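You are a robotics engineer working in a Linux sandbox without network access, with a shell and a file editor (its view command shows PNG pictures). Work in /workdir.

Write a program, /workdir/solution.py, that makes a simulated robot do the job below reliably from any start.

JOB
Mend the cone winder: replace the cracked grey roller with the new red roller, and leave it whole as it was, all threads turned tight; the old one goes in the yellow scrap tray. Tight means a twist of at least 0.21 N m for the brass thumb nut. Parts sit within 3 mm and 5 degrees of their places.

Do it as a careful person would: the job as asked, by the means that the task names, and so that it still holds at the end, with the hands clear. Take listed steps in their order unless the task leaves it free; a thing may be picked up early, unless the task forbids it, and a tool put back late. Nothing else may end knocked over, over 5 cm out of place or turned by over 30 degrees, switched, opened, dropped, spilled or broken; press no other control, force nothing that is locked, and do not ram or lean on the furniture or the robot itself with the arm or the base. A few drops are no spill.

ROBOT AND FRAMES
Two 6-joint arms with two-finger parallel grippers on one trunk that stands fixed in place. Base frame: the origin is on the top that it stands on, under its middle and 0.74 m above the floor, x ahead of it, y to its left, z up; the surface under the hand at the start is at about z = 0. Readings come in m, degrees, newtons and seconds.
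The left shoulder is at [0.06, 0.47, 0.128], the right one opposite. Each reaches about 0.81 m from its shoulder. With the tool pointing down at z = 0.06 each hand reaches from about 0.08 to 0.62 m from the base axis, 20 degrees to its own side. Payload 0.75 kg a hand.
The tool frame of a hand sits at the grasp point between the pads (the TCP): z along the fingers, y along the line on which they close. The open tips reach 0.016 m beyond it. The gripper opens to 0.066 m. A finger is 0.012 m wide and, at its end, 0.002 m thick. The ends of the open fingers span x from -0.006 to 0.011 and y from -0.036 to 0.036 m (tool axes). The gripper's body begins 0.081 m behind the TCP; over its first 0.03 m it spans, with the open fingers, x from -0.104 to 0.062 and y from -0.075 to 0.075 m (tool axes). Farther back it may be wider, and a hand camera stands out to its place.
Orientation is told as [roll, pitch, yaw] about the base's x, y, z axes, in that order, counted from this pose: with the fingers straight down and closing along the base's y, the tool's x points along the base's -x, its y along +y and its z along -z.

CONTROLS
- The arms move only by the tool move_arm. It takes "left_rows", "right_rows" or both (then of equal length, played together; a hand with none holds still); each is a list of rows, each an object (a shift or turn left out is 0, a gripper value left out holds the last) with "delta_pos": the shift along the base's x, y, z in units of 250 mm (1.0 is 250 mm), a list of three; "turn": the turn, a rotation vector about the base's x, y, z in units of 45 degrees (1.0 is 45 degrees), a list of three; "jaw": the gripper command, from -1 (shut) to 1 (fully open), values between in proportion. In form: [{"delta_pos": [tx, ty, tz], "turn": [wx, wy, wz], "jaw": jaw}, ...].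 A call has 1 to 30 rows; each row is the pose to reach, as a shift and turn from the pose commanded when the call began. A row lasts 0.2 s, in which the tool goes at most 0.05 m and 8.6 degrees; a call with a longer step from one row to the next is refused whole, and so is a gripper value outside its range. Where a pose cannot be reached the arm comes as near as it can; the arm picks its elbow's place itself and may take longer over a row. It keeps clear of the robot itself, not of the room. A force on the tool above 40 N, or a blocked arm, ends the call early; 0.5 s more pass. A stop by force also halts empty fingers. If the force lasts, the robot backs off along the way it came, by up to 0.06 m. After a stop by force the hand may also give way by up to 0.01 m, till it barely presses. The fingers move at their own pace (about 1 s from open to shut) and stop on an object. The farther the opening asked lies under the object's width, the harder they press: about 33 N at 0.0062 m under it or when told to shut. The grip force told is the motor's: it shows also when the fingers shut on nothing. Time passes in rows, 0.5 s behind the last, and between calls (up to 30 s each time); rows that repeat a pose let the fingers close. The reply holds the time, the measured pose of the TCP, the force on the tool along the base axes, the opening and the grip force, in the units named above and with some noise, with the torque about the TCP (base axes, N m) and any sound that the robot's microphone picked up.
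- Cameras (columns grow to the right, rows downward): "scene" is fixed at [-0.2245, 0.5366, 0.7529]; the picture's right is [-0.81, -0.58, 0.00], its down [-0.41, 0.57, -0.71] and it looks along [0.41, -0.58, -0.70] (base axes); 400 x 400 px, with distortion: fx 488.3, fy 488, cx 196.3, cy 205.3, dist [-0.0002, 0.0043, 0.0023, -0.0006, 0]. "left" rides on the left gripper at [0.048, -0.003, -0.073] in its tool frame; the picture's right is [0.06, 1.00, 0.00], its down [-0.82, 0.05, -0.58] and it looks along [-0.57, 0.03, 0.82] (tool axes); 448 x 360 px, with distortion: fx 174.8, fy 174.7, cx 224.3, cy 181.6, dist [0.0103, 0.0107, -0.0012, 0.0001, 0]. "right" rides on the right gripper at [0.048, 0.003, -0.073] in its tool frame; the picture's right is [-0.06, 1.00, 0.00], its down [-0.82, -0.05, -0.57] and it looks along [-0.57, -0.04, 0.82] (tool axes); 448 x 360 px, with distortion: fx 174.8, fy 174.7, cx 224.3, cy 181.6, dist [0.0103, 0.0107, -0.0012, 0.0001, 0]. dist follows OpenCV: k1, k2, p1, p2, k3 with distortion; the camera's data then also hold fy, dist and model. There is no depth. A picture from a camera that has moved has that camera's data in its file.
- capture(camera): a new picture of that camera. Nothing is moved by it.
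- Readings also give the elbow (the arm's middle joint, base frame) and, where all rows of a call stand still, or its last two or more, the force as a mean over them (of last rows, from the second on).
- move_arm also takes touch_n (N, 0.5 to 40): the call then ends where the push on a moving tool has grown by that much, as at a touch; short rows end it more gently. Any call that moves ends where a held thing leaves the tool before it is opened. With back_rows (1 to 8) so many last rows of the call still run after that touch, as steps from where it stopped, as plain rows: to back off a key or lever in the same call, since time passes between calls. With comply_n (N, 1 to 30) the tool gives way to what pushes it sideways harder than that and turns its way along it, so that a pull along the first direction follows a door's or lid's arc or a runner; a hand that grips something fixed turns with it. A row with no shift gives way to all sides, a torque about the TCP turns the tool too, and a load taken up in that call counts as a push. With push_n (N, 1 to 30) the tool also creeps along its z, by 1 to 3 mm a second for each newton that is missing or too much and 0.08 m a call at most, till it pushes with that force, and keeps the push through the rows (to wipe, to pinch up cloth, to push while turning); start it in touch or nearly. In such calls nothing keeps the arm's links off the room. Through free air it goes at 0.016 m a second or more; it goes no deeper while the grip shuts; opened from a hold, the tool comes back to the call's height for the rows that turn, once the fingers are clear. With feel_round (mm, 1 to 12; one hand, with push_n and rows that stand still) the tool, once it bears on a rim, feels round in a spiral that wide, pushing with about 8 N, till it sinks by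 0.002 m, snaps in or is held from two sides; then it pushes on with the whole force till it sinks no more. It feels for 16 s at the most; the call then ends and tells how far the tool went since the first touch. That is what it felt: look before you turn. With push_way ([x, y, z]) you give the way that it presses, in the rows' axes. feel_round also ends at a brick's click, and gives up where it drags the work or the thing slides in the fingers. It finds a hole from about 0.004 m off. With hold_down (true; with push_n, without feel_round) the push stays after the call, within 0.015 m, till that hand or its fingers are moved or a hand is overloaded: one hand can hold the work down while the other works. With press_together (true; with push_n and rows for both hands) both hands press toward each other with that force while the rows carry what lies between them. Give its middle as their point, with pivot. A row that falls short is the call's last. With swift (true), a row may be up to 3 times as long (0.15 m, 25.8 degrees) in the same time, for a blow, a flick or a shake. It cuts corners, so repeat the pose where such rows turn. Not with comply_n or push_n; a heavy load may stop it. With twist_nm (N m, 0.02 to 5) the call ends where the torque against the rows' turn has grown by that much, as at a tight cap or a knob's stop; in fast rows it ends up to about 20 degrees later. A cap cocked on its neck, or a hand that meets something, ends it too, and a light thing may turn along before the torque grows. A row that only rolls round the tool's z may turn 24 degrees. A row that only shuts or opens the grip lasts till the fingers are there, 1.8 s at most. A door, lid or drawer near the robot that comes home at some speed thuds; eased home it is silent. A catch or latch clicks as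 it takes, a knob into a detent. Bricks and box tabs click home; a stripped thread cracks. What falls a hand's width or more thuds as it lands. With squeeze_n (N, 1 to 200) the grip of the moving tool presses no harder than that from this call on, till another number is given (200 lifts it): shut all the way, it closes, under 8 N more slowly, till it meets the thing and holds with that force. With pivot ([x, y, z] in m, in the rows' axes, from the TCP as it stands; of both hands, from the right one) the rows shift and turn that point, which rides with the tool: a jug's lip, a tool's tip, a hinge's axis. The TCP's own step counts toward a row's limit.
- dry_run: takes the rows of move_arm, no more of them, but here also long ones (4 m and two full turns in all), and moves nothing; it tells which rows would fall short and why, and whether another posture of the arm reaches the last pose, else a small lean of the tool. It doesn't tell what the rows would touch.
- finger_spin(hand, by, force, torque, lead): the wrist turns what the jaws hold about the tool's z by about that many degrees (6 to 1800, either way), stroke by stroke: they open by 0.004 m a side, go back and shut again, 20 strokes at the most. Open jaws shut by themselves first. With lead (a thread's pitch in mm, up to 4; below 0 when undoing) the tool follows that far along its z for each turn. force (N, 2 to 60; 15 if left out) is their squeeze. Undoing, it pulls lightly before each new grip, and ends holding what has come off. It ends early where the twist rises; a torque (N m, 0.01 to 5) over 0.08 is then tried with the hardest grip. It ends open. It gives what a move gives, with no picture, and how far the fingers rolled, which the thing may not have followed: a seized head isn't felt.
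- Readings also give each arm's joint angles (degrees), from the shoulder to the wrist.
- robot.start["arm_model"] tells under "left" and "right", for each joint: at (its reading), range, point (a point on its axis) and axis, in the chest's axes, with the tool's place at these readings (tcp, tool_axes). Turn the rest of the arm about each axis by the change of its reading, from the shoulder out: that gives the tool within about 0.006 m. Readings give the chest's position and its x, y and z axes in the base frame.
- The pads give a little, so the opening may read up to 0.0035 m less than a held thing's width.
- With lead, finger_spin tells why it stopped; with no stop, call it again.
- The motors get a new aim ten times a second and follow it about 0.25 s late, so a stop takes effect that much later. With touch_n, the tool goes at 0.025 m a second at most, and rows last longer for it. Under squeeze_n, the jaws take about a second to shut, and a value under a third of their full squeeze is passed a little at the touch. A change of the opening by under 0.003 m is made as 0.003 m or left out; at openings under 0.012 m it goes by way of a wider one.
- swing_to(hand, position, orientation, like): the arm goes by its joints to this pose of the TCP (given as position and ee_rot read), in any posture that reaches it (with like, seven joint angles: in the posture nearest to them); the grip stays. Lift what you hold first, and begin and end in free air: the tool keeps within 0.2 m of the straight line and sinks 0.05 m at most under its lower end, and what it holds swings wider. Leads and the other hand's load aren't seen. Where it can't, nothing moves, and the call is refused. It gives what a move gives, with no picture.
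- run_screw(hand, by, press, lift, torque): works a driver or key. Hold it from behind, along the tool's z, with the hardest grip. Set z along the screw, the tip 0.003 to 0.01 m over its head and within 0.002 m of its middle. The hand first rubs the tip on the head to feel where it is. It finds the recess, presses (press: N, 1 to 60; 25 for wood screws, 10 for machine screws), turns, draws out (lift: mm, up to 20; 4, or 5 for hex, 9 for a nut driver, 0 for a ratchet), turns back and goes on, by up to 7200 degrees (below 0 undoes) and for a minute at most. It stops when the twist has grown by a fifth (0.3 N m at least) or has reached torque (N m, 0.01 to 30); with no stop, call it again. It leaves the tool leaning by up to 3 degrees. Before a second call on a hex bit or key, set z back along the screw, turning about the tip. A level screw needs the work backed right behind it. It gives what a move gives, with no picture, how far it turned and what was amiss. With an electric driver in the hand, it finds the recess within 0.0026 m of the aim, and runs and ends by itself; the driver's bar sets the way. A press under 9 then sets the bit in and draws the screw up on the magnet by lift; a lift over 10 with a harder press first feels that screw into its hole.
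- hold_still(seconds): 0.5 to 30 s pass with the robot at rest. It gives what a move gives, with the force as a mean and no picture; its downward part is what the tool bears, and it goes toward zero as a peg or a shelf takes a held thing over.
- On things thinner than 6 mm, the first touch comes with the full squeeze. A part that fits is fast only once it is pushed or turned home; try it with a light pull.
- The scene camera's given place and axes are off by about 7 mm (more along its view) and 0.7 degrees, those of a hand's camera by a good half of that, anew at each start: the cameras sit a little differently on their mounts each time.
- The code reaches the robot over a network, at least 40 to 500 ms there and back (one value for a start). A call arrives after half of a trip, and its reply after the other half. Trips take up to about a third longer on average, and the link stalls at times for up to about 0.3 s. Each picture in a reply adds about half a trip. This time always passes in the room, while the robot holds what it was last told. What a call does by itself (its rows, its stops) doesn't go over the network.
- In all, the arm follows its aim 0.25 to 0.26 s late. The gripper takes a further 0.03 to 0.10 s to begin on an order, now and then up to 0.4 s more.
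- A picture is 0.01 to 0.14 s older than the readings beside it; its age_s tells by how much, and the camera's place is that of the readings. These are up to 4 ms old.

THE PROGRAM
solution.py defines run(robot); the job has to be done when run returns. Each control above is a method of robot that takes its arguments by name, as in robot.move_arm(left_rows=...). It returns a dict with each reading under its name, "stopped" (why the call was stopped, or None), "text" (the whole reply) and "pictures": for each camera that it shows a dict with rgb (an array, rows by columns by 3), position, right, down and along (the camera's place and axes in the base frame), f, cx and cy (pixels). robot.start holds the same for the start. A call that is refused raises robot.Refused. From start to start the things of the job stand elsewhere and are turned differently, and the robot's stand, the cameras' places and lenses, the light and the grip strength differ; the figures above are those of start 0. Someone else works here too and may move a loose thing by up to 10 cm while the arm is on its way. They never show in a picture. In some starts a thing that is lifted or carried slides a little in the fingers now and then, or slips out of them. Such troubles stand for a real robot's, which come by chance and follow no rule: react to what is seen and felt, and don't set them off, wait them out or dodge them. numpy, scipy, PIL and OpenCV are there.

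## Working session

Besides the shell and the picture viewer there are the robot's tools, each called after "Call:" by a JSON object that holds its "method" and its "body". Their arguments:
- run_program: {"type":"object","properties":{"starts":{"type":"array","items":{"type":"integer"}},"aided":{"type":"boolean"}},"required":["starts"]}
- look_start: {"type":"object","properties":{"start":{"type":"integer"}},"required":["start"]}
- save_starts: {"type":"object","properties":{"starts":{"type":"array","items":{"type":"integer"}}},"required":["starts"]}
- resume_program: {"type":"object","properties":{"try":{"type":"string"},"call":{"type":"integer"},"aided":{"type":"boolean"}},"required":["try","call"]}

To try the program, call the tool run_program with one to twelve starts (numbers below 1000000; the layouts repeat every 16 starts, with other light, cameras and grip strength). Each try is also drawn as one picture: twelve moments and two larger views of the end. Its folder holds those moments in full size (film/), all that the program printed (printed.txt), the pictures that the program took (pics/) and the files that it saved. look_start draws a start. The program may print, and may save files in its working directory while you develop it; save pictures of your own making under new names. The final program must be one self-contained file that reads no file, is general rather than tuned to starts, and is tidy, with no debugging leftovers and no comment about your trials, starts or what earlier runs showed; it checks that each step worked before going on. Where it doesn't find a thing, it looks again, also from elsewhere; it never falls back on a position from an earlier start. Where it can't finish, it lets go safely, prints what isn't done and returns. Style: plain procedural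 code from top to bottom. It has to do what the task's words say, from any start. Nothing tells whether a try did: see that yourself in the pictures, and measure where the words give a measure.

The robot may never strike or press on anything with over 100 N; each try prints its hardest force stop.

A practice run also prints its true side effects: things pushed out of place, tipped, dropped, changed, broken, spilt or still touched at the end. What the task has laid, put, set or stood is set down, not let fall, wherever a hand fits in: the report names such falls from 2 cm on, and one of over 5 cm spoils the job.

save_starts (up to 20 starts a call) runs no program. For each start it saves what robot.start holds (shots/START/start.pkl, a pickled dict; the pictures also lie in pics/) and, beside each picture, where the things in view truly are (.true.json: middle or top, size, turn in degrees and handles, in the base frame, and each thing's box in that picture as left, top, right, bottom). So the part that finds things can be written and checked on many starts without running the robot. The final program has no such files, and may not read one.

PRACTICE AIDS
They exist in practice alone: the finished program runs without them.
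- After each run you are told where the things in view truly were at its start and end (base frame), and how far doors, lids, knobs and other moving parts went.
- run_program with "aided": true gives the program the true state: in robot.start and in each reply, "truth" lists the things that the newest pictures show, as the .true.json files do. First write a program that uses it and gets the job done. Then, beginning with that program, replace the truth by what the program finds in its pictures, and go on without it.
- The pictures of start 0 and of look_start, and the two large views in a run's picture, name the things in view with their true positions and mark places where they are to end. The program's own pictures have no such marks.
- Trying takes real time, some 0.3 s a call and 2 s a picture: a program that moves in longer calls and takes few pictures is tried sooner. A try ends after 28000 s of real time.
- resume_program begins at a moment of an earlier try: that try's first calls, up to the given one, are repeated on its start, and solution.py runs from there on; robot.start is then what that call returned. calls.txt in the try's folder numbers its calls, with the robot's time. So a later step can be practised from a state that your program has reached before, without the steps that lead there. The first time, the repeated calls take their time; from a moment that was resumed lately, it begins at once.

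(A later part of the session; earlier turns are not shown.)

```bash
cd /workdir && sed -n 420,947p src/f_job.py
```

```text
            return None, None, None
        kind, pose = sightings[0]
        goal = reach_for(job, arm, name, kind, pose)
        if goal is None or above is None:
            return kind, pose, goal
        arm.jaw = 2 * opening_for(kind) / OPEN - 1
        if apart(goal, arm.pose) > 0.01 or np.linalg.norm(gap(goal, arm.pose)[3:]) > 14 * DEG:
            go_over(job, arm, goal)
        move(arm, raised(goal, above))
        view = capture(arm)


def likely_places(job, arm, name):
    """Yields where a loose part was last, then where it seems to show from all over this arm's side."""
    last, tried = job.places[name][1], []
    yield last
    for x, y in sorted(LOOKOUTS[arm.name] + [tuple(last[:2, 3])], key=lambda at: np.hypot(*(at - last[:2, 3]))):
        arm.jaw = 1.0
        for _, pose in see_loose(job, arm, look_down(job, arm, x, y, 0.2), name, flat(x, y), 0.22, 0.4, 10)[:4]:
            if all(apart(pose, other) > 0.02 for other in tried):
                tried.append(pose)
                yield pose


def open_ways(bodies, corners):
    """The level directions in which a part with these corners can be pushed, those to the most room first."""
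    ways = [turn([0, 0, heading])[:, 0] for heading in np.arange(0, 360, 20) * DEG]
    grounds = [relief(bodies, margin) for margin in (0, 0.005, 0.012, 0.025, 0.04, 0.07)]
    free = np.array([[[headroom(ground, corners + length * way) > -4 * MM for length in (PUSH / 2, PUSH)]
                      for ground in grounds] for way in ways])
    return [ways[k] for k in np.argsort(-free.sum((1, 2))) if free[k, 0].all()]


def pushes_for(job, arm, name, kind, pose):
    """Yields the tool's poses at both ends of pushes with shut fingers that give a loose part more room."""
    shape, bodies = placed(FORMS[kind].shape, pose), obstacles(job, arm, name) + [KEEP_OUT, POLE]
    corners, own, ground, hand = corners_of(*shape), relief(shape, 3 * MM), relief(bodies, 2 * MM), hand_points(0)
    middle = (corners.min(0) + corners.max(0)) / 2 * [1, 1, 0]
    heights = np.linspace(corners[:, 2].min() + 4 * MM, -headroom(own, middle[None]) - 6 * MM, 3)
    tilts = sorted(product(np.arange(-30, 31, 15) * DEG, repeat=2), key=np.linalg.norm)[:21]
    for tilt, way, height, aside, yaw in product(tilts, open_ways(bodies, corners), heights, (0, 6 * MM, -6 * MM),
                                                 HAND_YAW[arm.name] * np.r_[1, 0.5, 0, 1.5]):
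        amid = twist([*middle + [aside * way[1], -aside * way[0], height], *tilt, 0]) @ down(yaw) @ shift(*-TIPS)
        points = apply(amid, hand)
        back = next(back for back in np.arange(0.01, 0.3, 0.004) if headroom(own, points - back * way) > 0)
        if all(headroom(ground, points + (step - back) * way) > 2 * MM for step in np.linspace(0, PUSH, 6)):
            yield shift(*-back * way) @ amid, shift(*(PUSH - back) * way) @ amid


def push_clear(job, arm, name, kind, pose):
    """Pushes a part out of a tight place, in short steps and only as far as it yields; False if there is no way."""
    pushes = islice(pushes_for(job, arm, name, kind, pose), 0, 120, 3)
    start, end = next((ends for ends in pushes if reaches(arm, raised(ends[0], 0.09), *ends)), (None, None))
    if start is None:
        return False
    arm.jaw = -1.0
    go_over(job, arm, start)
    move(arm, raised(start, 0.04))
    must(slide(arm, start, TIPS), "the fingers did not get down beside the %s" % name)
    for share in np.linspace(0, 1, 10)[1:]:
        goal = moved(start, share * gap(start, end))
        if not nudge(arm, goal, TIPS) or apart(arm.pose, goal) > 6 * MM:
            break
    job.places[name] = kind, moved(pose, gap(start, arm.pose) * [1, 1, 0, 0, 0, 0])
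    move(arm, raised(arm.pose, 0.03), pace=0.01)
    return True


def locate(job, arm, name):
    """Finds a loose part, gives it room if need be, and ends close above it; gives what close_in gives."""
    for _ in range(4):
        cramped = []
        for place in likely_places(job, arm, name):
            kind, pose, goal = close_in(job, arm, name, place)
            if goal is not None:
                job.places[name] = kind, pose
                return kind, pose, goal
            cramped += [(kind, pose)] if kind else []
        if not any(push_clear(job, arm, name, kind, pose) for kind, pose in cramped):
            break
    raise Trouble("the %s is not to be seen within reach" % name)


# ---------------------------------------------------------------- taking and setting down

TURNING_LEAN = -40 * DEG  # a quarter turn from this lean keeps the gripper off the table


def shut_on(arm, kind, grip, squeeze=25):
    before = arm.width
    set_jaw(arm, 0, squeeze_n=squeeze)
    if abs(arm.width - FORMS[kind].width) > 3 * MM:
        set_jaw(arm, before)
        raise Trouble("the fingers missed the %s" % kind)
    arm.held, arm.grip = kind, grip


def let_go(arm, margin=0.016):
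    set_jaw(arm, FORMS[arm.held].width + margin)
    arm.held, arm.tied = None, False


def foot(arm):
    return arm.grip[:3, 3]


def lean_of(arm):
    """How far the hand leans when the part in it rests as it did."""
    return -np.arcsin(arm.grip[0, 2])


def refind(view, kind, pose, sigma):
    """The better fit of a form on the table near this pose, by its edges or by its silhouette."""
    shape, mask = FORMS[kind].shape, hidden(view)
    fits = [fit(seen, shape, pose, sigma, mask, (8, 5, 3, 2, 2)) for seen in (view, silhouette(view))]
    return max(fits, key=lambda found: found.share)


def take_from_table(job, arm, name):
    """Takes a loose part from above; one that lies ready on the turning spot is taken with the hand leaning."""
    (kind, pose, goal), spot = locate(job, arm, name), job.spots["turning"]
    pose = squared(kind, pose, yaw_of(pose if FORMS[kind].period == ONE_WAY else goal))
    if kind != name and apart(pose, spot) < 0.025 and abs(yaw_of(pose) - yaw_of(spot)) < 20 * DEG:
        move(arm, raised(pose @ inverse(grip_on(kind, TURNING_LEAN)), 0.025))
        found = refind(capture(arm), kind, pose, RESTING)
        must(is_good(found, 15, 0.4), "the %s is not where it was" % name)
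        pose = level(found.pose, found.pose[2, 3])
        goal = pose @ inverse(grip_on(kind, TURNING_LEAN))
    must(slide(arm, goal, PAD) and settle(arm, goal, PAD, height=1 * MM), "the hand did not get down to the %s" % name)
    shut_on(arm, kind, inverse(arm.pose) @ pose)
    arm.grip[1, 3] = 0
    del job.places[name]
    move(arm, raised(arm.pose, 0.02), pace=0.01)


def set_down(job, arm, name, spot):
    """Lowers the held part onto a spot until it rests there, lets go and draws back."""
    go_over(job, arm, spot @ inverse(arm.grip))
    move(arm, raised(spot, 0.02) @ inverse(arm.grip), pace=0.02)
    see_grip(arm, capture(arm))
    move(arm, raised(spot, 0.008) @ inverse(arm.grip), pace=0.005)
    slide(arm, raised(spot, -10 * MM) @ inverse(arm.grip), foot(arm), 3.5 * MM, 2.5)
    job.places[name] = arm.held, level(arm.pose @ arm.grip, spot[2, 3])
    let_go(arm)
    move(arm, raised(arm.pose, 0.035), pace=0.01)


def check_place(job, arm, name):
    kind, pose = job.places[name]
    found = refind(capture(arm), kind, pose, LOOSE)
    must(is_good(found, 30, 0.45), "the %s is not where it was put" % name)
    job.places[name] = kind, found.pose


def lay_on_turning_spot(job, arm, name):
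    """Lays a fallen part ready for turning or, where the hand has taken it leaning, gives it a quarter turn."""
    spot = job.spots["turning"]
    if arm.held != name and abs(lean_of(arm) - TURNING_LEAN) < 6 * DEG:
        spot = spot @ frame(turn([0, -np.pi / 2, 0]), (0, 0, -corners_of(*FORMS[arm.held].shape)[:, 0].min()))
    set_down(job, arm, name, spot)


# ---------------------------------------------------------------- parts on the winder

def on_winder(arm, name, grip, lift=0.0, yaw=0.0, aside=(0, 0)):
    """The tool's pose that has a part, held so, this far over its place on the winder."""
    return arm.winder @ PARTS[name].seat @ flat(*aside, yaw, lift) @ inverse(grip)


def over_seat(arm):
    """The held part's pose, seen from its place on the winder."""
    return inverse(arm.winder @ PARTS[arm.held].seat) @ arm.pose @ arm.grip


def lift_of(arm):
    return over_seat(arm)[2, 3]


def way_in(arm, name):
    """The grip on a part on the winder and its yaw; the left hand has to lean to reach that far."""
    if arm.name == "right":
        return grip_on(name), 0.0
    seat = arm.winder @ PARTS[name].seat
    return grip_on(name, max(lean_to(arm, *seat[:2, 3]), 0)), polar(arm, seat[:3, 3])[1] - yaw_of(seat)


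def come_down_to(job, arm, name):
    """Brings the open fingers round a part that sits on the winder."""
    (grip, yaw), lift = way_in(arm, name), job.fitted[name]
    arm.jaw = 1.0
    go_over(job, arm, on_winder(arm, name, grip, lift, yaw))
    look(job, arm)
    arm.jaw = 2 * opening_for(name) / OPEN - 1
    move(arm, on_winder(arm, name, grip, lift + 0.03, yaw))
    look(job, arm)
    must(slide(arm, on_winder(arm, name, grip, lift, yaw), PAD), "the hand did not get down to the %s" % name)


def is_held_well(arm, leeway=1.0):
    """Whether the held part is upright in the fingers, and they have it by its middle."""
    return -arm.grip[2, 2] > np.cos(leeway * 7 * DEG) and abs(arm.grip[0, 3]) < leeway * 0.013


def draw_off(job, arm):
    """Notes where the held part sits, and lifts it straight up until it is clear of the winder; False if it sticks."""
    name = arm.held
    if name in job.fitted:
        job.centres.setdefault(name, np.clip(over_seat(arm)[:2, 3], -1.2 * MM, 1.2 * MM))
    tip, stride, pulls = (STUD_TOP, 3, 1) if "nut" in name else (PIN_TOP, 8, 3)
    goal = at_height(arm, arm.pose, (tip + 8) * MM)
    went = any(holds(arm) and slide(arm, goal, foot(arm), stride * MM, 7) for _ in range(pulls))
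    check_hold(arm)
    if went:
        arm.tied = False
        job.fitted.pop(name, None)
        look(job, arm)
    return went


def take_off(job, arm, name):
    come_down_to(job, arm, name)
    grip, yaw = way_in(arm, name)
    goal = on_winder(arm, name, grip, job.fitted[name], yaw)
    must(settle(arm, goal, PAD, 0.5 * MM), "the hand did not get round the %s" % name)
    shut_on(arm, name, inverse(arm.pose) @ goal @ grip)
    arm.tied = True
    look(job, arm)
    must(draw_off(job, arm), "the %s sticks" % name)


TRIES = np.array([(0, 0), (0, 0), (0, 0), (0, -1), (1, 0), (0, 1), (-1, 0), (0, 0), (1, 1), (-1, -1), (1, -1),
                  (-1, 1), (2, 0), (0, 2), (-2, 0), (0, -2)]) * 0.7 * MM


def pass_tip(job, arm, tip, centre):
    """Lowers the held part over a tip; where it is blocked, it allows for the hand's drift and tries round about."""
    name, drift = arm.held, np.zeros(2)
    entry = tip - PARTS[name].seat[2, 3]
    if lift_of(arm) < entry - 2.5 * MM:
        return
    for aside in centre + TRIES:
        if lift_of(arm) < entry + 2 * MM:
            dip(arm, lift_of(arm) - entry - 4 * MM)
        else:
            slide(arm, on_winder(arm, name, arm.grip, entry + 4 * MM, 0, centre), foot(arm))
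        look(job, arm)
        must(is_held_well(arm, 1.6), "the %s has shifted in the fingers" % name)
        settle(arm, on_winder(arm, name, arm.grip, entry + 3 * MM, 0, aside - drift), foot(arm), 0.3 * MM)
        arm.tied = True
        dip(arm, lift_of(arm) - entry + 7 * MM)
        drift = np.clip(drift + 0.4 * (over_seat(arm)[:2, 3] - aside), -1.5 * MM, 1.5 * MM)
        look(job, arm)
        askew = abs(over_seat(arm)[2, 0]) * (0.047 if name == "bar" else 0)  # one end may be caught on its stud
        if lift_of(arm) + askew < entry - 2.8 * MM:
            return
    raise Trouble("the %s does not go on" % name)


def put_on(job, arm):
    """Lowers the held part onto its place, a nut onto the start of its thread, and lets go."""
    name = arm.held
    rest, centre = FREE if "nut" in name else 0.0, job.centres.get(name, job.centres["core"])
    go_over(job, arm, on_winder(arm, name, arm.grip))
    look(job, arm)
    if rest:
        move(arm, on_winder(arm, name, arm.grip, 0.022), pace=0.02)
    for tip in PARTS[name].tips:
        pass_tip(job, arm, tip, centre)
    for _ in range(2 if rest else 4):
        if lift_of(arm) > rest + 1 * MM:
            goal = on_winder(arm, name, arm.grip, rest - 4 * MM, 0, centre)
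            slide(arm, goal, foot(arm), (3 if rest else 6) * MM, 6)
            look(job, arm)
    must(lift_of(arm) < 8 * MM, "the %s does not go down" % name)
    let_go(arm, 0.009 if rest else 0.016)
    job.fitted[name] = rest


def check_seat(job, arm, name):
    if lowest(arm, arm.pose) < PARTS[name].seat[2, 3] + FORMS[name].hold:
        slide(arm, raised(arm.pose, 0.02), PAD, 0.01)
    offset = seat_offset(job, arm, name, [0.0])
    must(offset is not None and np.linalg.norm(offset[:3]) < 2.5 * MM, "the %s does not sit in its place" % name)


# ---------------------------------------------------------------- the thumb nuts

SWING = 45 * DEG     # the open fingers clear the roller's pin within this roll to either side
FACET = 45 * DEG     # the turn from one of a nut's flats to the next
STEP = 0.23 * MM     # what a stroke from side to side lifts a nut
FREE = 5.5 * MM      # the length of the thread
TIGHT = 0.38         # the wrist's torque, its own friction included, at a nut that is well over 0.21 N m


def grip_nut(job, arm, name, yaw):
    grip = grip_on(name)
    goal = on_winder(arm, name, grip, job.fitted[name], yaw)
    must(settle(arm, goal, PAD, 0.8 * MM, 2.5 * MM, 6), "the hand is held up at the %s" % name)
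    shut_on(arm, name, inverse(arm.pose) @ goal @ grip, 200)
    arm.tied = True


def roll(arm, by, **options):
    """Turns the hand about its own axis, counter-clockwise from above, the other joints slack."""
    q = arm.q.copy()
    q[5] += by * np.sign(forward(arm, q)[1][5, 5])
    return step_to(arm, q, **options)


def unscrew(job, arm, name):
    """Turns a nut counter-clockwise, stroke by stroke, and from the end of its thread on tries to lift it."""
    come_down_to(job, arm, name)
    for stroke in range(46):
        if job.fitted[name] == FREE and stroke % 9 == 0:
            grip_nut(job, arm, name, 0.0)
            look(job, arm)
            if draw_off(job, arm):
                return
            let_go(arm, 0.009)
        grip_nut(job, arm, name, -SWING)
        must(roll(arm, 2 * SWING), "the %s does not turn" % name)
        job.fitted[name] = min(job.fitted[name] + STEP, FREE)
        let_go(arm, 0.009)
        if stroke % 5 == 0:
            look(job, arm)
    raise Trouble("the %s does not come off" % name)


def run_down(job, arm, name):
    """Turns a nut clockwise, stroke by stroke, until it meets the bar; gives the hand's yaw there."""
    for stroke in range(1, 40):
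        grip_nut(job, arm, name, SWING)
        free = roll(arm, -2 * SWING, twist_nm=0.25)
        yaw = yaw_of(over_seat(arm))
        let_go(arm, 0.009)
        job.fitted[name] = max(job.fitted[name] - STEP, 0)
        if stroke % 4 == 0 or not free:
            offset = seat_offset(job, arm, name, [job.fitted[name]])
            must(offset is not None, "the %s is not on its stud" % name)
            job.fitted[name] = np.clip(offset[2], 0, FREE)
            if not free and offset[2] < 1.2 * MM:
                return yaw
    raise Trouble("the %s does not run down" % name)


def tighten(job, arm, name, yaw):
    """Turns a nut on by its flats, in small steps, until two readings in a row show it tight; gives their torque."""
    job.fitted[name] = 0.0
    for _ in range(4):
        grip_nut(job, arm, name, yaw % FACET)
        torques = [0.0]
        while len(torques) < 14 and min(torques[-2:]) < TIGHT:
            goal = on_winder(arm, name, grip_on(name), 0, yaw_of(over_seat(arm)) - 2.5 * DEG)
            must(nudge(arm, goal, PAD, 0), "the hand is held up at the %s" % name)
            torques.append(arm.reply[arm.name + "_ft_torque"][2])
        yaw = yaw_of(over_seat(arm))
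        let_go(arm, 0.009)
        if min(torques[-2:]) >= TIGHT:
            return np.mean(torques[-2:])
        look(job, arm)
    raise Trouble("the %s does not get tight" % name)


# ---------------------------------------------------------------- the steps of the job

def prepare(job, arm, name):
    """Moves the other arm out of the way, finds the winder and calibrates this arm on it."""
    retire(job, job.left if arm is job.right else job.right)
    if arm is job.right:
        go_over(job, arm, shift(0.2, -0.2, 0.26) @ down(0))
    find_winder(job, arm, UNKNOWN)
    must(survey(job, arm), "the %s arm's looks at the winder don't agree" % arm.name)
    arm.jaw = 1.0
    if arm is job.right:
        find_spare(job, arm, "red roller")
        choose_spots(job, arm)


def fetch(job, arm, name):
    """Gets the part into the hand from wherever it is; one that has fallen over and goes back on is righted."""
    if not arm.held and name in job.fitted:
        (unscrew if "nut" in name else take_off)(job, arm, name)
    for _ in range(7):
        ready = arm.held == name and see_grip(arm, capture(arm)) and is_held_well(arm)
        if ready or arm.held and name == "grey roller":
            job.unsure.discard(name)
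            return
        if arm.held:
            lay_on_turning_spot(job, arm, name)
        take_from_table(job, arm, name)
    raise Trouble("the %s does not stand upright" % name)


def park(job, arm, name):
    fetch(job, arm, name)
    set_down(job, arm, name, job.spots[name])
    check_place(job, arm, name)


def in_tray(arm, tray):
    """The held part's spot in the middle of the tray, turned so that the hand leans across its arm."""
    yaw = polar(arm, tray[:3, 3])[1] + 90 * DEG - yaw_of(inverse(arm.grip))
    return flat(*tray[:2, 3], yaw, 4 * MM)


def lies_in(job, arm, name, tray):
    """Whether the part shows in the tray, standing or lying."""
    arm.jaw = 1.0
    view = look_down(job, arm, *tray[:2, 3], 0.13)
    return filled_share(view, TRAY_INSIDE, tray, hidden(view), of_hue(view, PARTS[name].hue)) > 0.006


def scrap(job, arm, name):
    tray = find_tray(job, arm)
    if name not in job.places or not lies_in(job, arm, name, tray):
        fetch(job, arm, name)
        job.spots[name] = in_tray(arm, tray)
        go_over(job, arm, job.spots[name] @ inverse(arm.grip))
        view = capture(arm)
        found = fit(view, TRAY, level(tray), UNKNOWN / 2, blind(arm, view), (12, 8, 5, 3, 2, 2))
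        must(is_good(found, 50, 0.5), "the tray is not where it was")
        set_down(job, arm, name, in_tray(arm, found.pose))
        must(lies_in(job, arm, name, found.pose), "the %s is not in the tray" % name)
    retire(job, arm)


def refit(job, arm, name):
    if arm.held or job.fitted.get(name) != 0:
        fetch(job, arm, name)
        put_on(job, arm)
    check_seat(job, arm, name)


def screw_on(job, arm, name):
    if name in job.fitted:
        come_down_to(job, arm, name)
    else:
        fetch(job, arm, name)
        put_on(job, arm)
    torque = tighten(job, arm, name, run_down(job, arm, name))
    nudge(arm, on_winder(arm, name, grip_on(name)), PAD, 0)
    check_seat(job, arm, name)
    print("The %s is tight: the wrist read %.2f N m." % (name, torque))


def recover(job, arm, name):
    """Frees the hand from the winder, and looks where the winder is now and whether the part is on it."""
    job.unsure.add(name)
    if arm.held and not holds(arm):
        job.places[name] = name, level(arm.pose)
        let_go(arm)
    if arm.tied and ("nut" in name and name in job.fitted or not draw_off(job, arm)):
        let_go(arm, 0.009)
    if apart(arm.pose, arm.winder) > 0.15 and name not in job.fitted:
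        return
    grip, yaw = way_in(arm, name)
    go_over(job, arm, on_winder(arm, name, grip, 0, yaw))
    try:
        look(job, arm)
    except Trouble:
        find_winder(job, arm, LOOSE)
        go_over(job, arm, on_winder(arm, name, grip, 0, yaw))
    if not arm.held:
        set_jaw(arm, OPEN)
        tips = PARTS[name].tips - PARTS[name].seat[2, 3]
        offset = seat_offset(job, arm, name, [0.0, FREE, *tips[tips < 0.03]], (SEATED, CAUGHT))
        job.fitted.pop(name, None)
        job.places.setdefault(name, (name, level(arm.pose)))
        if offset is not None:
            del job.places[name]
            job.fitted[name] = np.clip(offset[2], 0, FREE) if "nut" in name else offset[2] * (offset[2] > 2 * MM)


def give_up(job, arm, name):
    """Leaves what the hand holds on the winder or sets it down, and takes the hand away."""
    for _ in range(3):
        try:
            if arm.held and holds(arm) and not arm.tied:
                set_down(job, arm, name, job.spots[name if arm is job.left else "turning"])
            if arm.held:
                let_go(arm, 0.009)
            retire(job, arm)
            return
        except (Trouble, arm.robot.Refused) as trouble:
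            print("The hand is not clear yet: %s." % trouble)


STEPS = [
    ("calibrate the right arm", prepare, "right", None),
    ("take off the cone core", park, "right", "core"),
    ("unscrew the far nut", park, "right", "far nut"),
    ("unscrew the near nut", park, "right", "near nut"),
    ("take off the bar", park, "right", "bar"),
    ("calibrate the left arm", prepare, "left", None),
    ("put the grey roller in the tray", scrap, "left", "grey roller"),
    ("fit the red roller", refit, "right", "red roller"),
    ("put the bar back", refit, "right", "bar"),
    ("screw the far nut tight", screw_on, "right", "far nut"),
    ("screw the near nut tight", screw_on, "right", "near nut"),
    ("put the cone core back", refit, "right", "core"),
    ("take the hand away", lambda job, arm, name: retire(job, arm), "right", None),
]


def carry_out(job, step, arm, name):
    for attempt in range(6):
        try:
            if attempt and name:
                recover(job, arm, name)
            step(job, arm, name)
            return True
        except (Trouble, arm.robot.Refused) as trouble:
            print("Trouble: %s." % trouble)
    give_up(job, arm, name)
    return False


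def run(robot):
    # What is known of the parts: the lifts of those on the winder, where over their seats they were seen to sit, the
    # forms and poses of the loose ones, where each is to be put down, and which may not stand upright.
    job = SimpleNamespace(left=make_arm(robot, "left"), right=make_arm(robot, "right"),
                          fitted={name: 0.0 for name in PARTS if name != "red roller"}, centres={}, places={},
                          spots={}, unsure={"red roller"})
    for done, (_, step, side, name) in enumerate(STEPS):
        if not carry_out(job, step, getattr(job, side), name):
            print("Not done: %s." % "; ".join(text for text, *_ in STEPS[done:]))
            return
    print("The winder is mended.")
```

```bash
cd /workdir && cat src/a_geom.py src/b_arm.py
```

```text
"""Mend the cone winder: swap the cracked grey roller for the new red one."""
from itertools import islice, product
from types import SimpleNamespace

import cv2
import numpy as np
from scipy import ndimage
from scipy.spatial.transform import Rotation

MM = 1e-3
DEG = np.pi / 180


# ---------------------------------------------------------------- poses

def frame(rot=None, pos=(0, 0, 0)):
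    pose = np.eye(4)
    if rot is not None:
        pose[:3, :3] = rot
    pose[:3, 3] = pos
    return pose


def turn(vector):
    return cv2.Rodrigues(np.array(vector, float))[0]


def shift(x, y, z):
    return frame(pos=(x, y, z))


def twist(six):
    return frame(turn(six[3:]), six[:3])


def flat(x, y, yaw=0.0, z=0.0):
    """The pose of a thing that stands upright."""
    return frame(turn([0, 0, yaw]), (x, y, z))


def down(yaw, lean=0.0):
    """The pose of a tool that points down, its tips leaning away from its camera."""
    return frame(turn([0, 0, yaw]) @ turn([0, -lean, 0]) @ np.diag([-1.0, 1.0, -1.0]))


def inverse(pose):
    return frame(pose[:3, :3].T, -pose[:3, :3].T @ pose[:3, 3])


def apply(pose, points):
    return np.asarray(points) @ pose[:3, :3].T + pose[:3, 3]


def gap(a, b):
    """The shift and the turn from pose a to pose b, in their common axes."""
    return np.r_[b[:3, 3] - a[:3, 3], Rotation.from_matrix(b[:3, :3] @ a[:3, :3].T).as_rotvec()]


def moved(pose, six):
    return frame(turn(six[3:]) @ pose[:3, :3], pose[:3, 3] + six[:3])


def raised(pose, height):
    return shift(0, 0, height) @ pose


def yaw_of(pose):
    return np.arctan2(-pose[0, 1], pose[1, 1])


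def wrap(angle, period=2 * np.pi):
    return (angle + period / 2) % period - period / 2


def squared_up(axes):
    u, _, vt = np.linalg.svd(np.array(axes, float).T)
    return u @ vt


def solve(residuals, start, sigma, mean=None, soft=None, rounds=4):
    """Robust Gauss-Newton with a Gaussian prior; gives the values and their information matrix."""
    x = np.array(start, float)
    sigma = np.asarray(sigma, float)
    mean = np.zeros(len(x)) if mean is None else mean
    for _ in range(rounds):
        r = residuals(x)
        jac = np.array([(residuals(x + 1e-6 * e) - r) / 1e-6 for e in np.eye(len(x))]).T
        step = np.zeros(len(x))
        for _ in range(3):
            weight = np.ones(len(r)) if soft is None else 1 / (1 + ((r + jac @ step) / soft) ** 2)
            info = jac.T @ (jac * weight[:, None])
            step = -np.linalg.solve(info + np.diag(sigma ** -2), jac.T @ (weight * r) + (x - mean) / sigma ** 2)
        x += step
    return x, info


# ---------------------------------------------------------------- arms

JOINTS = [0, 1, 3, 4, 5, 6]                                     # the third reading is no joint
RUB = np.array([0.27, 0.7, 2.1, 0.08, 0.37, 0.05])              # each joint's friction, in N m
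LOAD_RUB = np.array([0, 0.29, 0, 0, 0, 0])                      # and how much more per N m of weight
TRAIL = np.array([0.5, 0.39, 0.145, 0.8, 0.33, 3.0]) * DEG      # how far it trails its command per N m of that
SAG = np.array([0, 0.14, 0.07, 0, 0, 0]) * DEG                  # per N m of weight, seen by the motors
LEAST = np.array([0, 0.5, 0.2, 0, 0, 0]) * DEG                  # the heavy joints make no smaller steps
FELT = [1, 2, 4]                                                # the joints whose friction shows in the readings
OPEN = 0.066

# An arm's calibration: camera mount (6), joint zeros (6), unread flex per N m (6).
CAL_MEAN = np.r_[np.zeros(12), np.array([0, 0.05, 0.05, 0.3, 0.3, 0]) * DEG]
CAL_SIGMA = np.r_[[4 * MM] * 3, [0.4 * DEG] * 3, [2.5 * DEG] * 6,
                  np.array([0.001, 0.04, 0.04, 0.4, 0.4, 0.001]) * DEG]


def read_pose(reply, name):
    rot = Rotation.from_euler("xyz", reply[name + "_ee_rot"], degrees=True).as_matrix()
    return frame(rot, reply[name + "_position"]) @ down(0)


def camera_pose(picture):
    return frame(squared_up([picture["right"], picture["down"], picture["along"]]), picture["position"])


def make_arm(robot, name):
    start = robot.start
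    model = start["arm_model"][name]
    chest = frame(squared_up(start["chest axes"]), start["chest position"])
    axes = np.array(model["axis"])[JOINTS] @ chest[:3, :3].T
    arm = SimpleNamespace(
        robot=robot, name=name, zero=np.array(model["at"])[JOINTS] * DEG,
        axes=axes / np.linalg.norm(axes, axis=1)[:, None], points=apply(chest, np.array(model["point"])[JOINTS]),
        home=chest @ frame(squared_up(model["tool_axes"]), model["tcp"]),
        mount=inverse(read_pose(start, name)) @ camera_pose(start["pictures"][name]),
        cal=CAL_MEAN.copy(), play=np.zeros(6), jaw=1.0, held=None, grip=None, tied=False, winder=None)
    take_reply(arm, start)
    arm.aim = aim_for(arm, arm.q, arm.play)
    return arm


def forward(arm, q):
    """The tool's pose, the Jacobian and the joints' places at these joint angles."""
    pose, axes, points = np.eye(4), [], []
    for axis, point, angle in zip(arm.axes, arm.points, q - arm.zero):
        axes.append(pose[:3, :3] @ axis)
        points.append(apply(pose, point))
        rot = turn(axis * angle)
        pose = pose @ frame(rot, point - rot @ point)
    pose = pose @ arm.home
    axes, points = np.array(axes), np.array(points)
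    return pose, np.vstack([np.cross(axes, pose[:3, 3] - points).T, axes.T]), points


def backward(arm, pose, q):
    """Joint angles near q that reach the pose, or come as near as they can."""
    for _ in range(25):
        now, jac, _ = forward(arm, q)
        miss = gap(now, pose)
        if np.abs(miss).max() < 2e-5:
            break
        step = np.linalg.solve(jac.T @ jac + 1e-6 * np.eye(6), jac.T @ miss)
        q = q + step * min(1, 0.3 / np.abs(step).max())
    return q


def weight_torque(arm, q):
    pose, jac, points = forward(arm, q)
    masses = [(2, 0.8, (points[1] + points[2]) / 2), (4, 0.9, (points[2] + points[4]) / 2),
              (6, 0.9, apply(pose, [0, 0, -0.12]))]
    torque = np.zeros(6)
    for count, mass, centre in masses:
        lever = np.cross(centre - points[:count], [0, 0, -9.81 * mass])
        torque[:count] += (jac[3:, :count].T * lever).sum(1)
    return torque


def bend(cal, torque):
    """How far the true joint angles lie from the motors' readings."""
    return cal[6:12] + cal[12:18] * torque


def true_pose(arm, q):
    return forward(arm, q + bend(arm.cal, weight_torque(arm, q)))[0]


def true_mount(arm, cal):
    return moved(arm.mount, cal[:6])


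def take_reply(arm, reply):
    name = arm.name
    arm.reply = reply
    arm.q = backward(arm, read_pose(reply, name), np.array(reply[name + "_joint angles"])[JOINTS] * DEG)
    arm.pose = true_pose(arm, arm.q)
    arm.width = reply[name + "_gripper_width"]
    _, jac, points = forward(arm, arm.q)
    levers = np.cross(jac[3:].T, points[4] - points)
    arm.effort = (0.1 * weight_torque(arm, arm.q) - levers @ reply[name + "_contact_force"]
                  - jac[3:].T @ reply[name + "_ft_torque"])


def friction(arm, q):
    return RUB + LOAD_RUB * np.abs(weight_torque(arm, q))


def support(arm):
    """The upward force on the tool that the friction of shoulder and elbow doesn't explain."""
    rub = friction(arm, arm.q)
    forces = -(arm.effort - np.clip(arm.effort, -rub, rub))[1:3] / forward(arm, arm.q)[1][2, 1:3]
    return forces[np.abs(forces).argmax()]


def aim_for(arm, q, play):
    return q + play - SAG * weight_torque(arm, q)


def joints_for(arm, pose, q):
    """The readings near q at which the tool truly has this pose."""
    offset = bend(arm.cal, weight_torque(arm, q))
    return backward(arm, pose, q + offset) - offset


def rows_for(arm, aims):
    origin = forward(arm, arm.aim)[0]
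    steps = [gap(origin, forward(arm, aim)[0]) for aim in aims]
    return {arm.name + "_rows": [{"delta_pos": list(step[:3] / 0.25), "turn": list(step[3:] / (45 * DEG)),
                                  "jaw": arm.jaw} for step in steps]}


def reaches(arm, *poses):
    """Whether the arm gets through these poses with its elbow bent and without meeting the robot itself."""
    path = np.array([joints_for(arm, pose, arm.q) for pose in poses])
    return path[:, 2].min() > 45 * DEG and "short" not in arm.robot.dry_run(**rows_for(arm, path))["text"]


def send(arm, path, plays, **options):
    """Runs a path of joint angles, each commanded that far ahead of its joint as plays tell."""
    offset = arm.aim - aim_for(arm, arm.q, arm.play)
    aims = [aim_for(arm, q, play) + offset for q, play in zip(path, plays)]
    take_reply(arm, arm.robot.move_arm(**rows_for(arm, aims), **options))
    stopped = bool(arm.reply["stopped"])
    arm.aim, arm.play = aims[-1], path[-1] + plays[-1] - arm.q
    if stopped:
        arm.play = SAG * weight_torque(arm, arm.q)
        arm.aim = arm.q
    if not arm.tied:
        band = TRAIL * friction(arm, arm.q)
        arm.play = np.clip(arm.play, -band, band)
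        arm.play[FELT] = np.clip(TRAIL * arm.effort, -2 * band, 2 * band)[FELT]
        arm.aim = arm.aim + (1 if stopped else 0.2) * (aim_for(arm, arm.q, arm.play) - arm.aim)
    return not stopped


def follow(arm, poses, **options):
    """Runs through these true poses, leading each joint by its friction."""
    path, plays = [], []
    q, play = arm.q, arm.play
    for pose in poses:
        ahead = joints_for(arm, pose, q)
        band = TRAIL * friction(arm, ahead)
        play = np.clip(play + 12 * (ahead - q), -band, band)
        q = ahead
        path.append(q)
        plays.append(play)
    return send(arm, path, plays, **options)


def travel(arm, goals, pace):
    """Goes through these poses, starting and ending each call gently; pace is the longest row."""
    poses = [arm.pose, *goals]
    ways = np.array([gap(a, b) for a, b in zip(poses, goals)])
    ends = np.r_[0, np.linalg.norm(ways.reshape(-1, 2, 3) / [[pace], [6 * DEG]], axis=2).max(1).cumsum()]
    calls = int(ends[-1] / 18) + 1
    t = np.linspace(0, 1, int(1.5 * ends[-1] / calls) + 5)[1:]
    for call in range(calls):
        marks = np.interp((call + t * t * (3 - 2 * t)) * ends[-1] / calls, ends, range(len(ends)))
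        legs = np.minimum(marks.astype(int), len(ways) - 1)
        if not follow(arm, [moved(poses[k], ways[k] * (mark - k)) for k, mark in zip(legs, marks)]):
            return False
    return True


def miss_at(pose, goal, point):
    """The shift and turn left from pose to goal, at a point that rides with the tool."""
    return gap(pose @ shift(*point), goal @ shift(*point))


def step_to(arm, q, pace=2 * MM, **options):
    """A short move by the joints; one that isn't to move is left slack."""
    step, band = q - arm.q, TRAIL * friction(arm, q)
    band[1:3] += np.clip(np.sign(step) * arm.play - band, 0, [0, 1.6 * DEG, 0.6 * DEG, 0, 0, 0])[1:3]
    play = np.clip(10 * step, -band, band)
    way = gap(forward(arm, arm.q + arm.play)[0], forward(arm, q + play)[0])
    count = int(np.clip(max(np.linalg.norm(way[:3]) / pace, np.linalg.norm(way[3:]) / (7.5 * DEG)) + 1, 2, 28))
    parts = np.r_[1:count + 1, count, count] / count
    return send(arm, [arm.q + step * u for u in parts],
                [arm.play + (play - arm.play) * min(1, 2 * u) for u in parts], **options)


def nudge(arm, goal, point=(0, 0, 0), rise=None, **options):
    """Brings the point over its goal and rises by so much, if it can be without the heavy joints."""
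    goal = raised(goal, 0 if rise is None else rise - miss_at(arm.pose, goal, point)[2])
    for resting in ([], [1], [1, 2])[2 if rise == 0 else 0:]:
        q, free = arm.q.copy(), np.setdiff1d(range(6), resting)
        weight = 1 / np.array([0.1 * MM, 0.1 * MM, 0.1 * MM if 2 in free else 1, 0.4 * DEG, 0.4 * DEG, 0.1 * DEG])
        for _ in range(4):
            pose, jac = true_pose(arm, q), forward(arm, q)[1]
            jac[:3] += np.cross(jac[3:].T, pose[:3, :3] @ point).T
            miss = miss_at(pose, goal, point)
            q[free] += np.linalg.lstsq(jac[:, free] * weight[:, None], miss * weight, rcond=None)[0]
        heaviest = len(resting) + 1
        if abs(q - arm.q)[heaviest] >= LEAST[heaviest] or abs(rise or 0) > 5 * MM:
            break
    return step_to(arm, q, **options)


def settle(arm, goal, point=(0, 0, 0), within=0.4 * MM, height=1.5 * MM, tries=8):
    """Brings the point that rides with the tool onto its place at a nearby goal; False if something is in the way."""
    for left in range(tries, 0, -1):
        miss = miss_at(arm.pose, goal, point)
        coarse = (abs(miss[2]) > height or np.hypot(*miss[3:5]) > 1 * DEG) and left > 2
        if not coarse and np.hypot(*miss[:2]) < within and abs(miss[5]) < 0.6 * DEG:
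            break
        if not nudge(arm, goal, point, None if coarse else 0):
            return False
    return np.linalg.norm(miss_at(arm.pose, goal, point)[:3]) < height + 3 * MM


def slide(arm, goal, point=(0, 0, 0), stride=8 * MM, force=4):
    """Goes straight up or down to the goal, keeping the point on its upright line; False if it is held back."""
    way = np.sign(miss_at(arm.pose, goal, point)[2])
    for _ in range(int(3 * abs(miss_at(arm.pose, goal, point)[2]) / stride) + 5):
        left = way * miss_at(arm.pose, goal, point)[2]
        if left < 1.2 * MM:
            return True
        if not nudge(arm, goal, point, way * left / np.ceil(left / stride)) or -way * support(arm) > force:
            return False
    return way * miss_at(arm.pose, goal, point)[2] < 3 * MM


def dip(arm, depth):
    """Lowers the tool a little by the shoulder alone, which keeps it best on its line."""
    q = arm.q.copy()
    q[1] -= depth / forward(arm, q)[1][2, 1]
    return step_to(arm, q)


def set_jaw(arm, width, **options):
    arm.jaw = float(np.clip(2 * width / OPEN - 1, -1, 1))
    take_reply(arm, arm.robot.move_arm(**{arm.name + "_rows": [{"jaw": arm.jaw}]}, **options))


def capture(arm):
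    """A picture from the hand's camera, with the arm's state at that moment."""
    picture = arm.robot.capture(camera=arm.name)["pictures"][arm.name]
    q = backward(arm, camera_pose(picture) @ inverse(arm.mount), arm.q)
    view = SimpleNamespace(picture=picture, image=picture["rgb"].astype(np.float32), q=q,
                           torque=weight_torque(arm, q), width=arm.width)
    aim_view(arm, view)
    return view


def aim_view(arm, view):
    view.tool = forward(arm, view.q + bend(arm.cal, view.torque))[0]
    view.camera = view.tool @ true_mount(arm, arm.cal)
```

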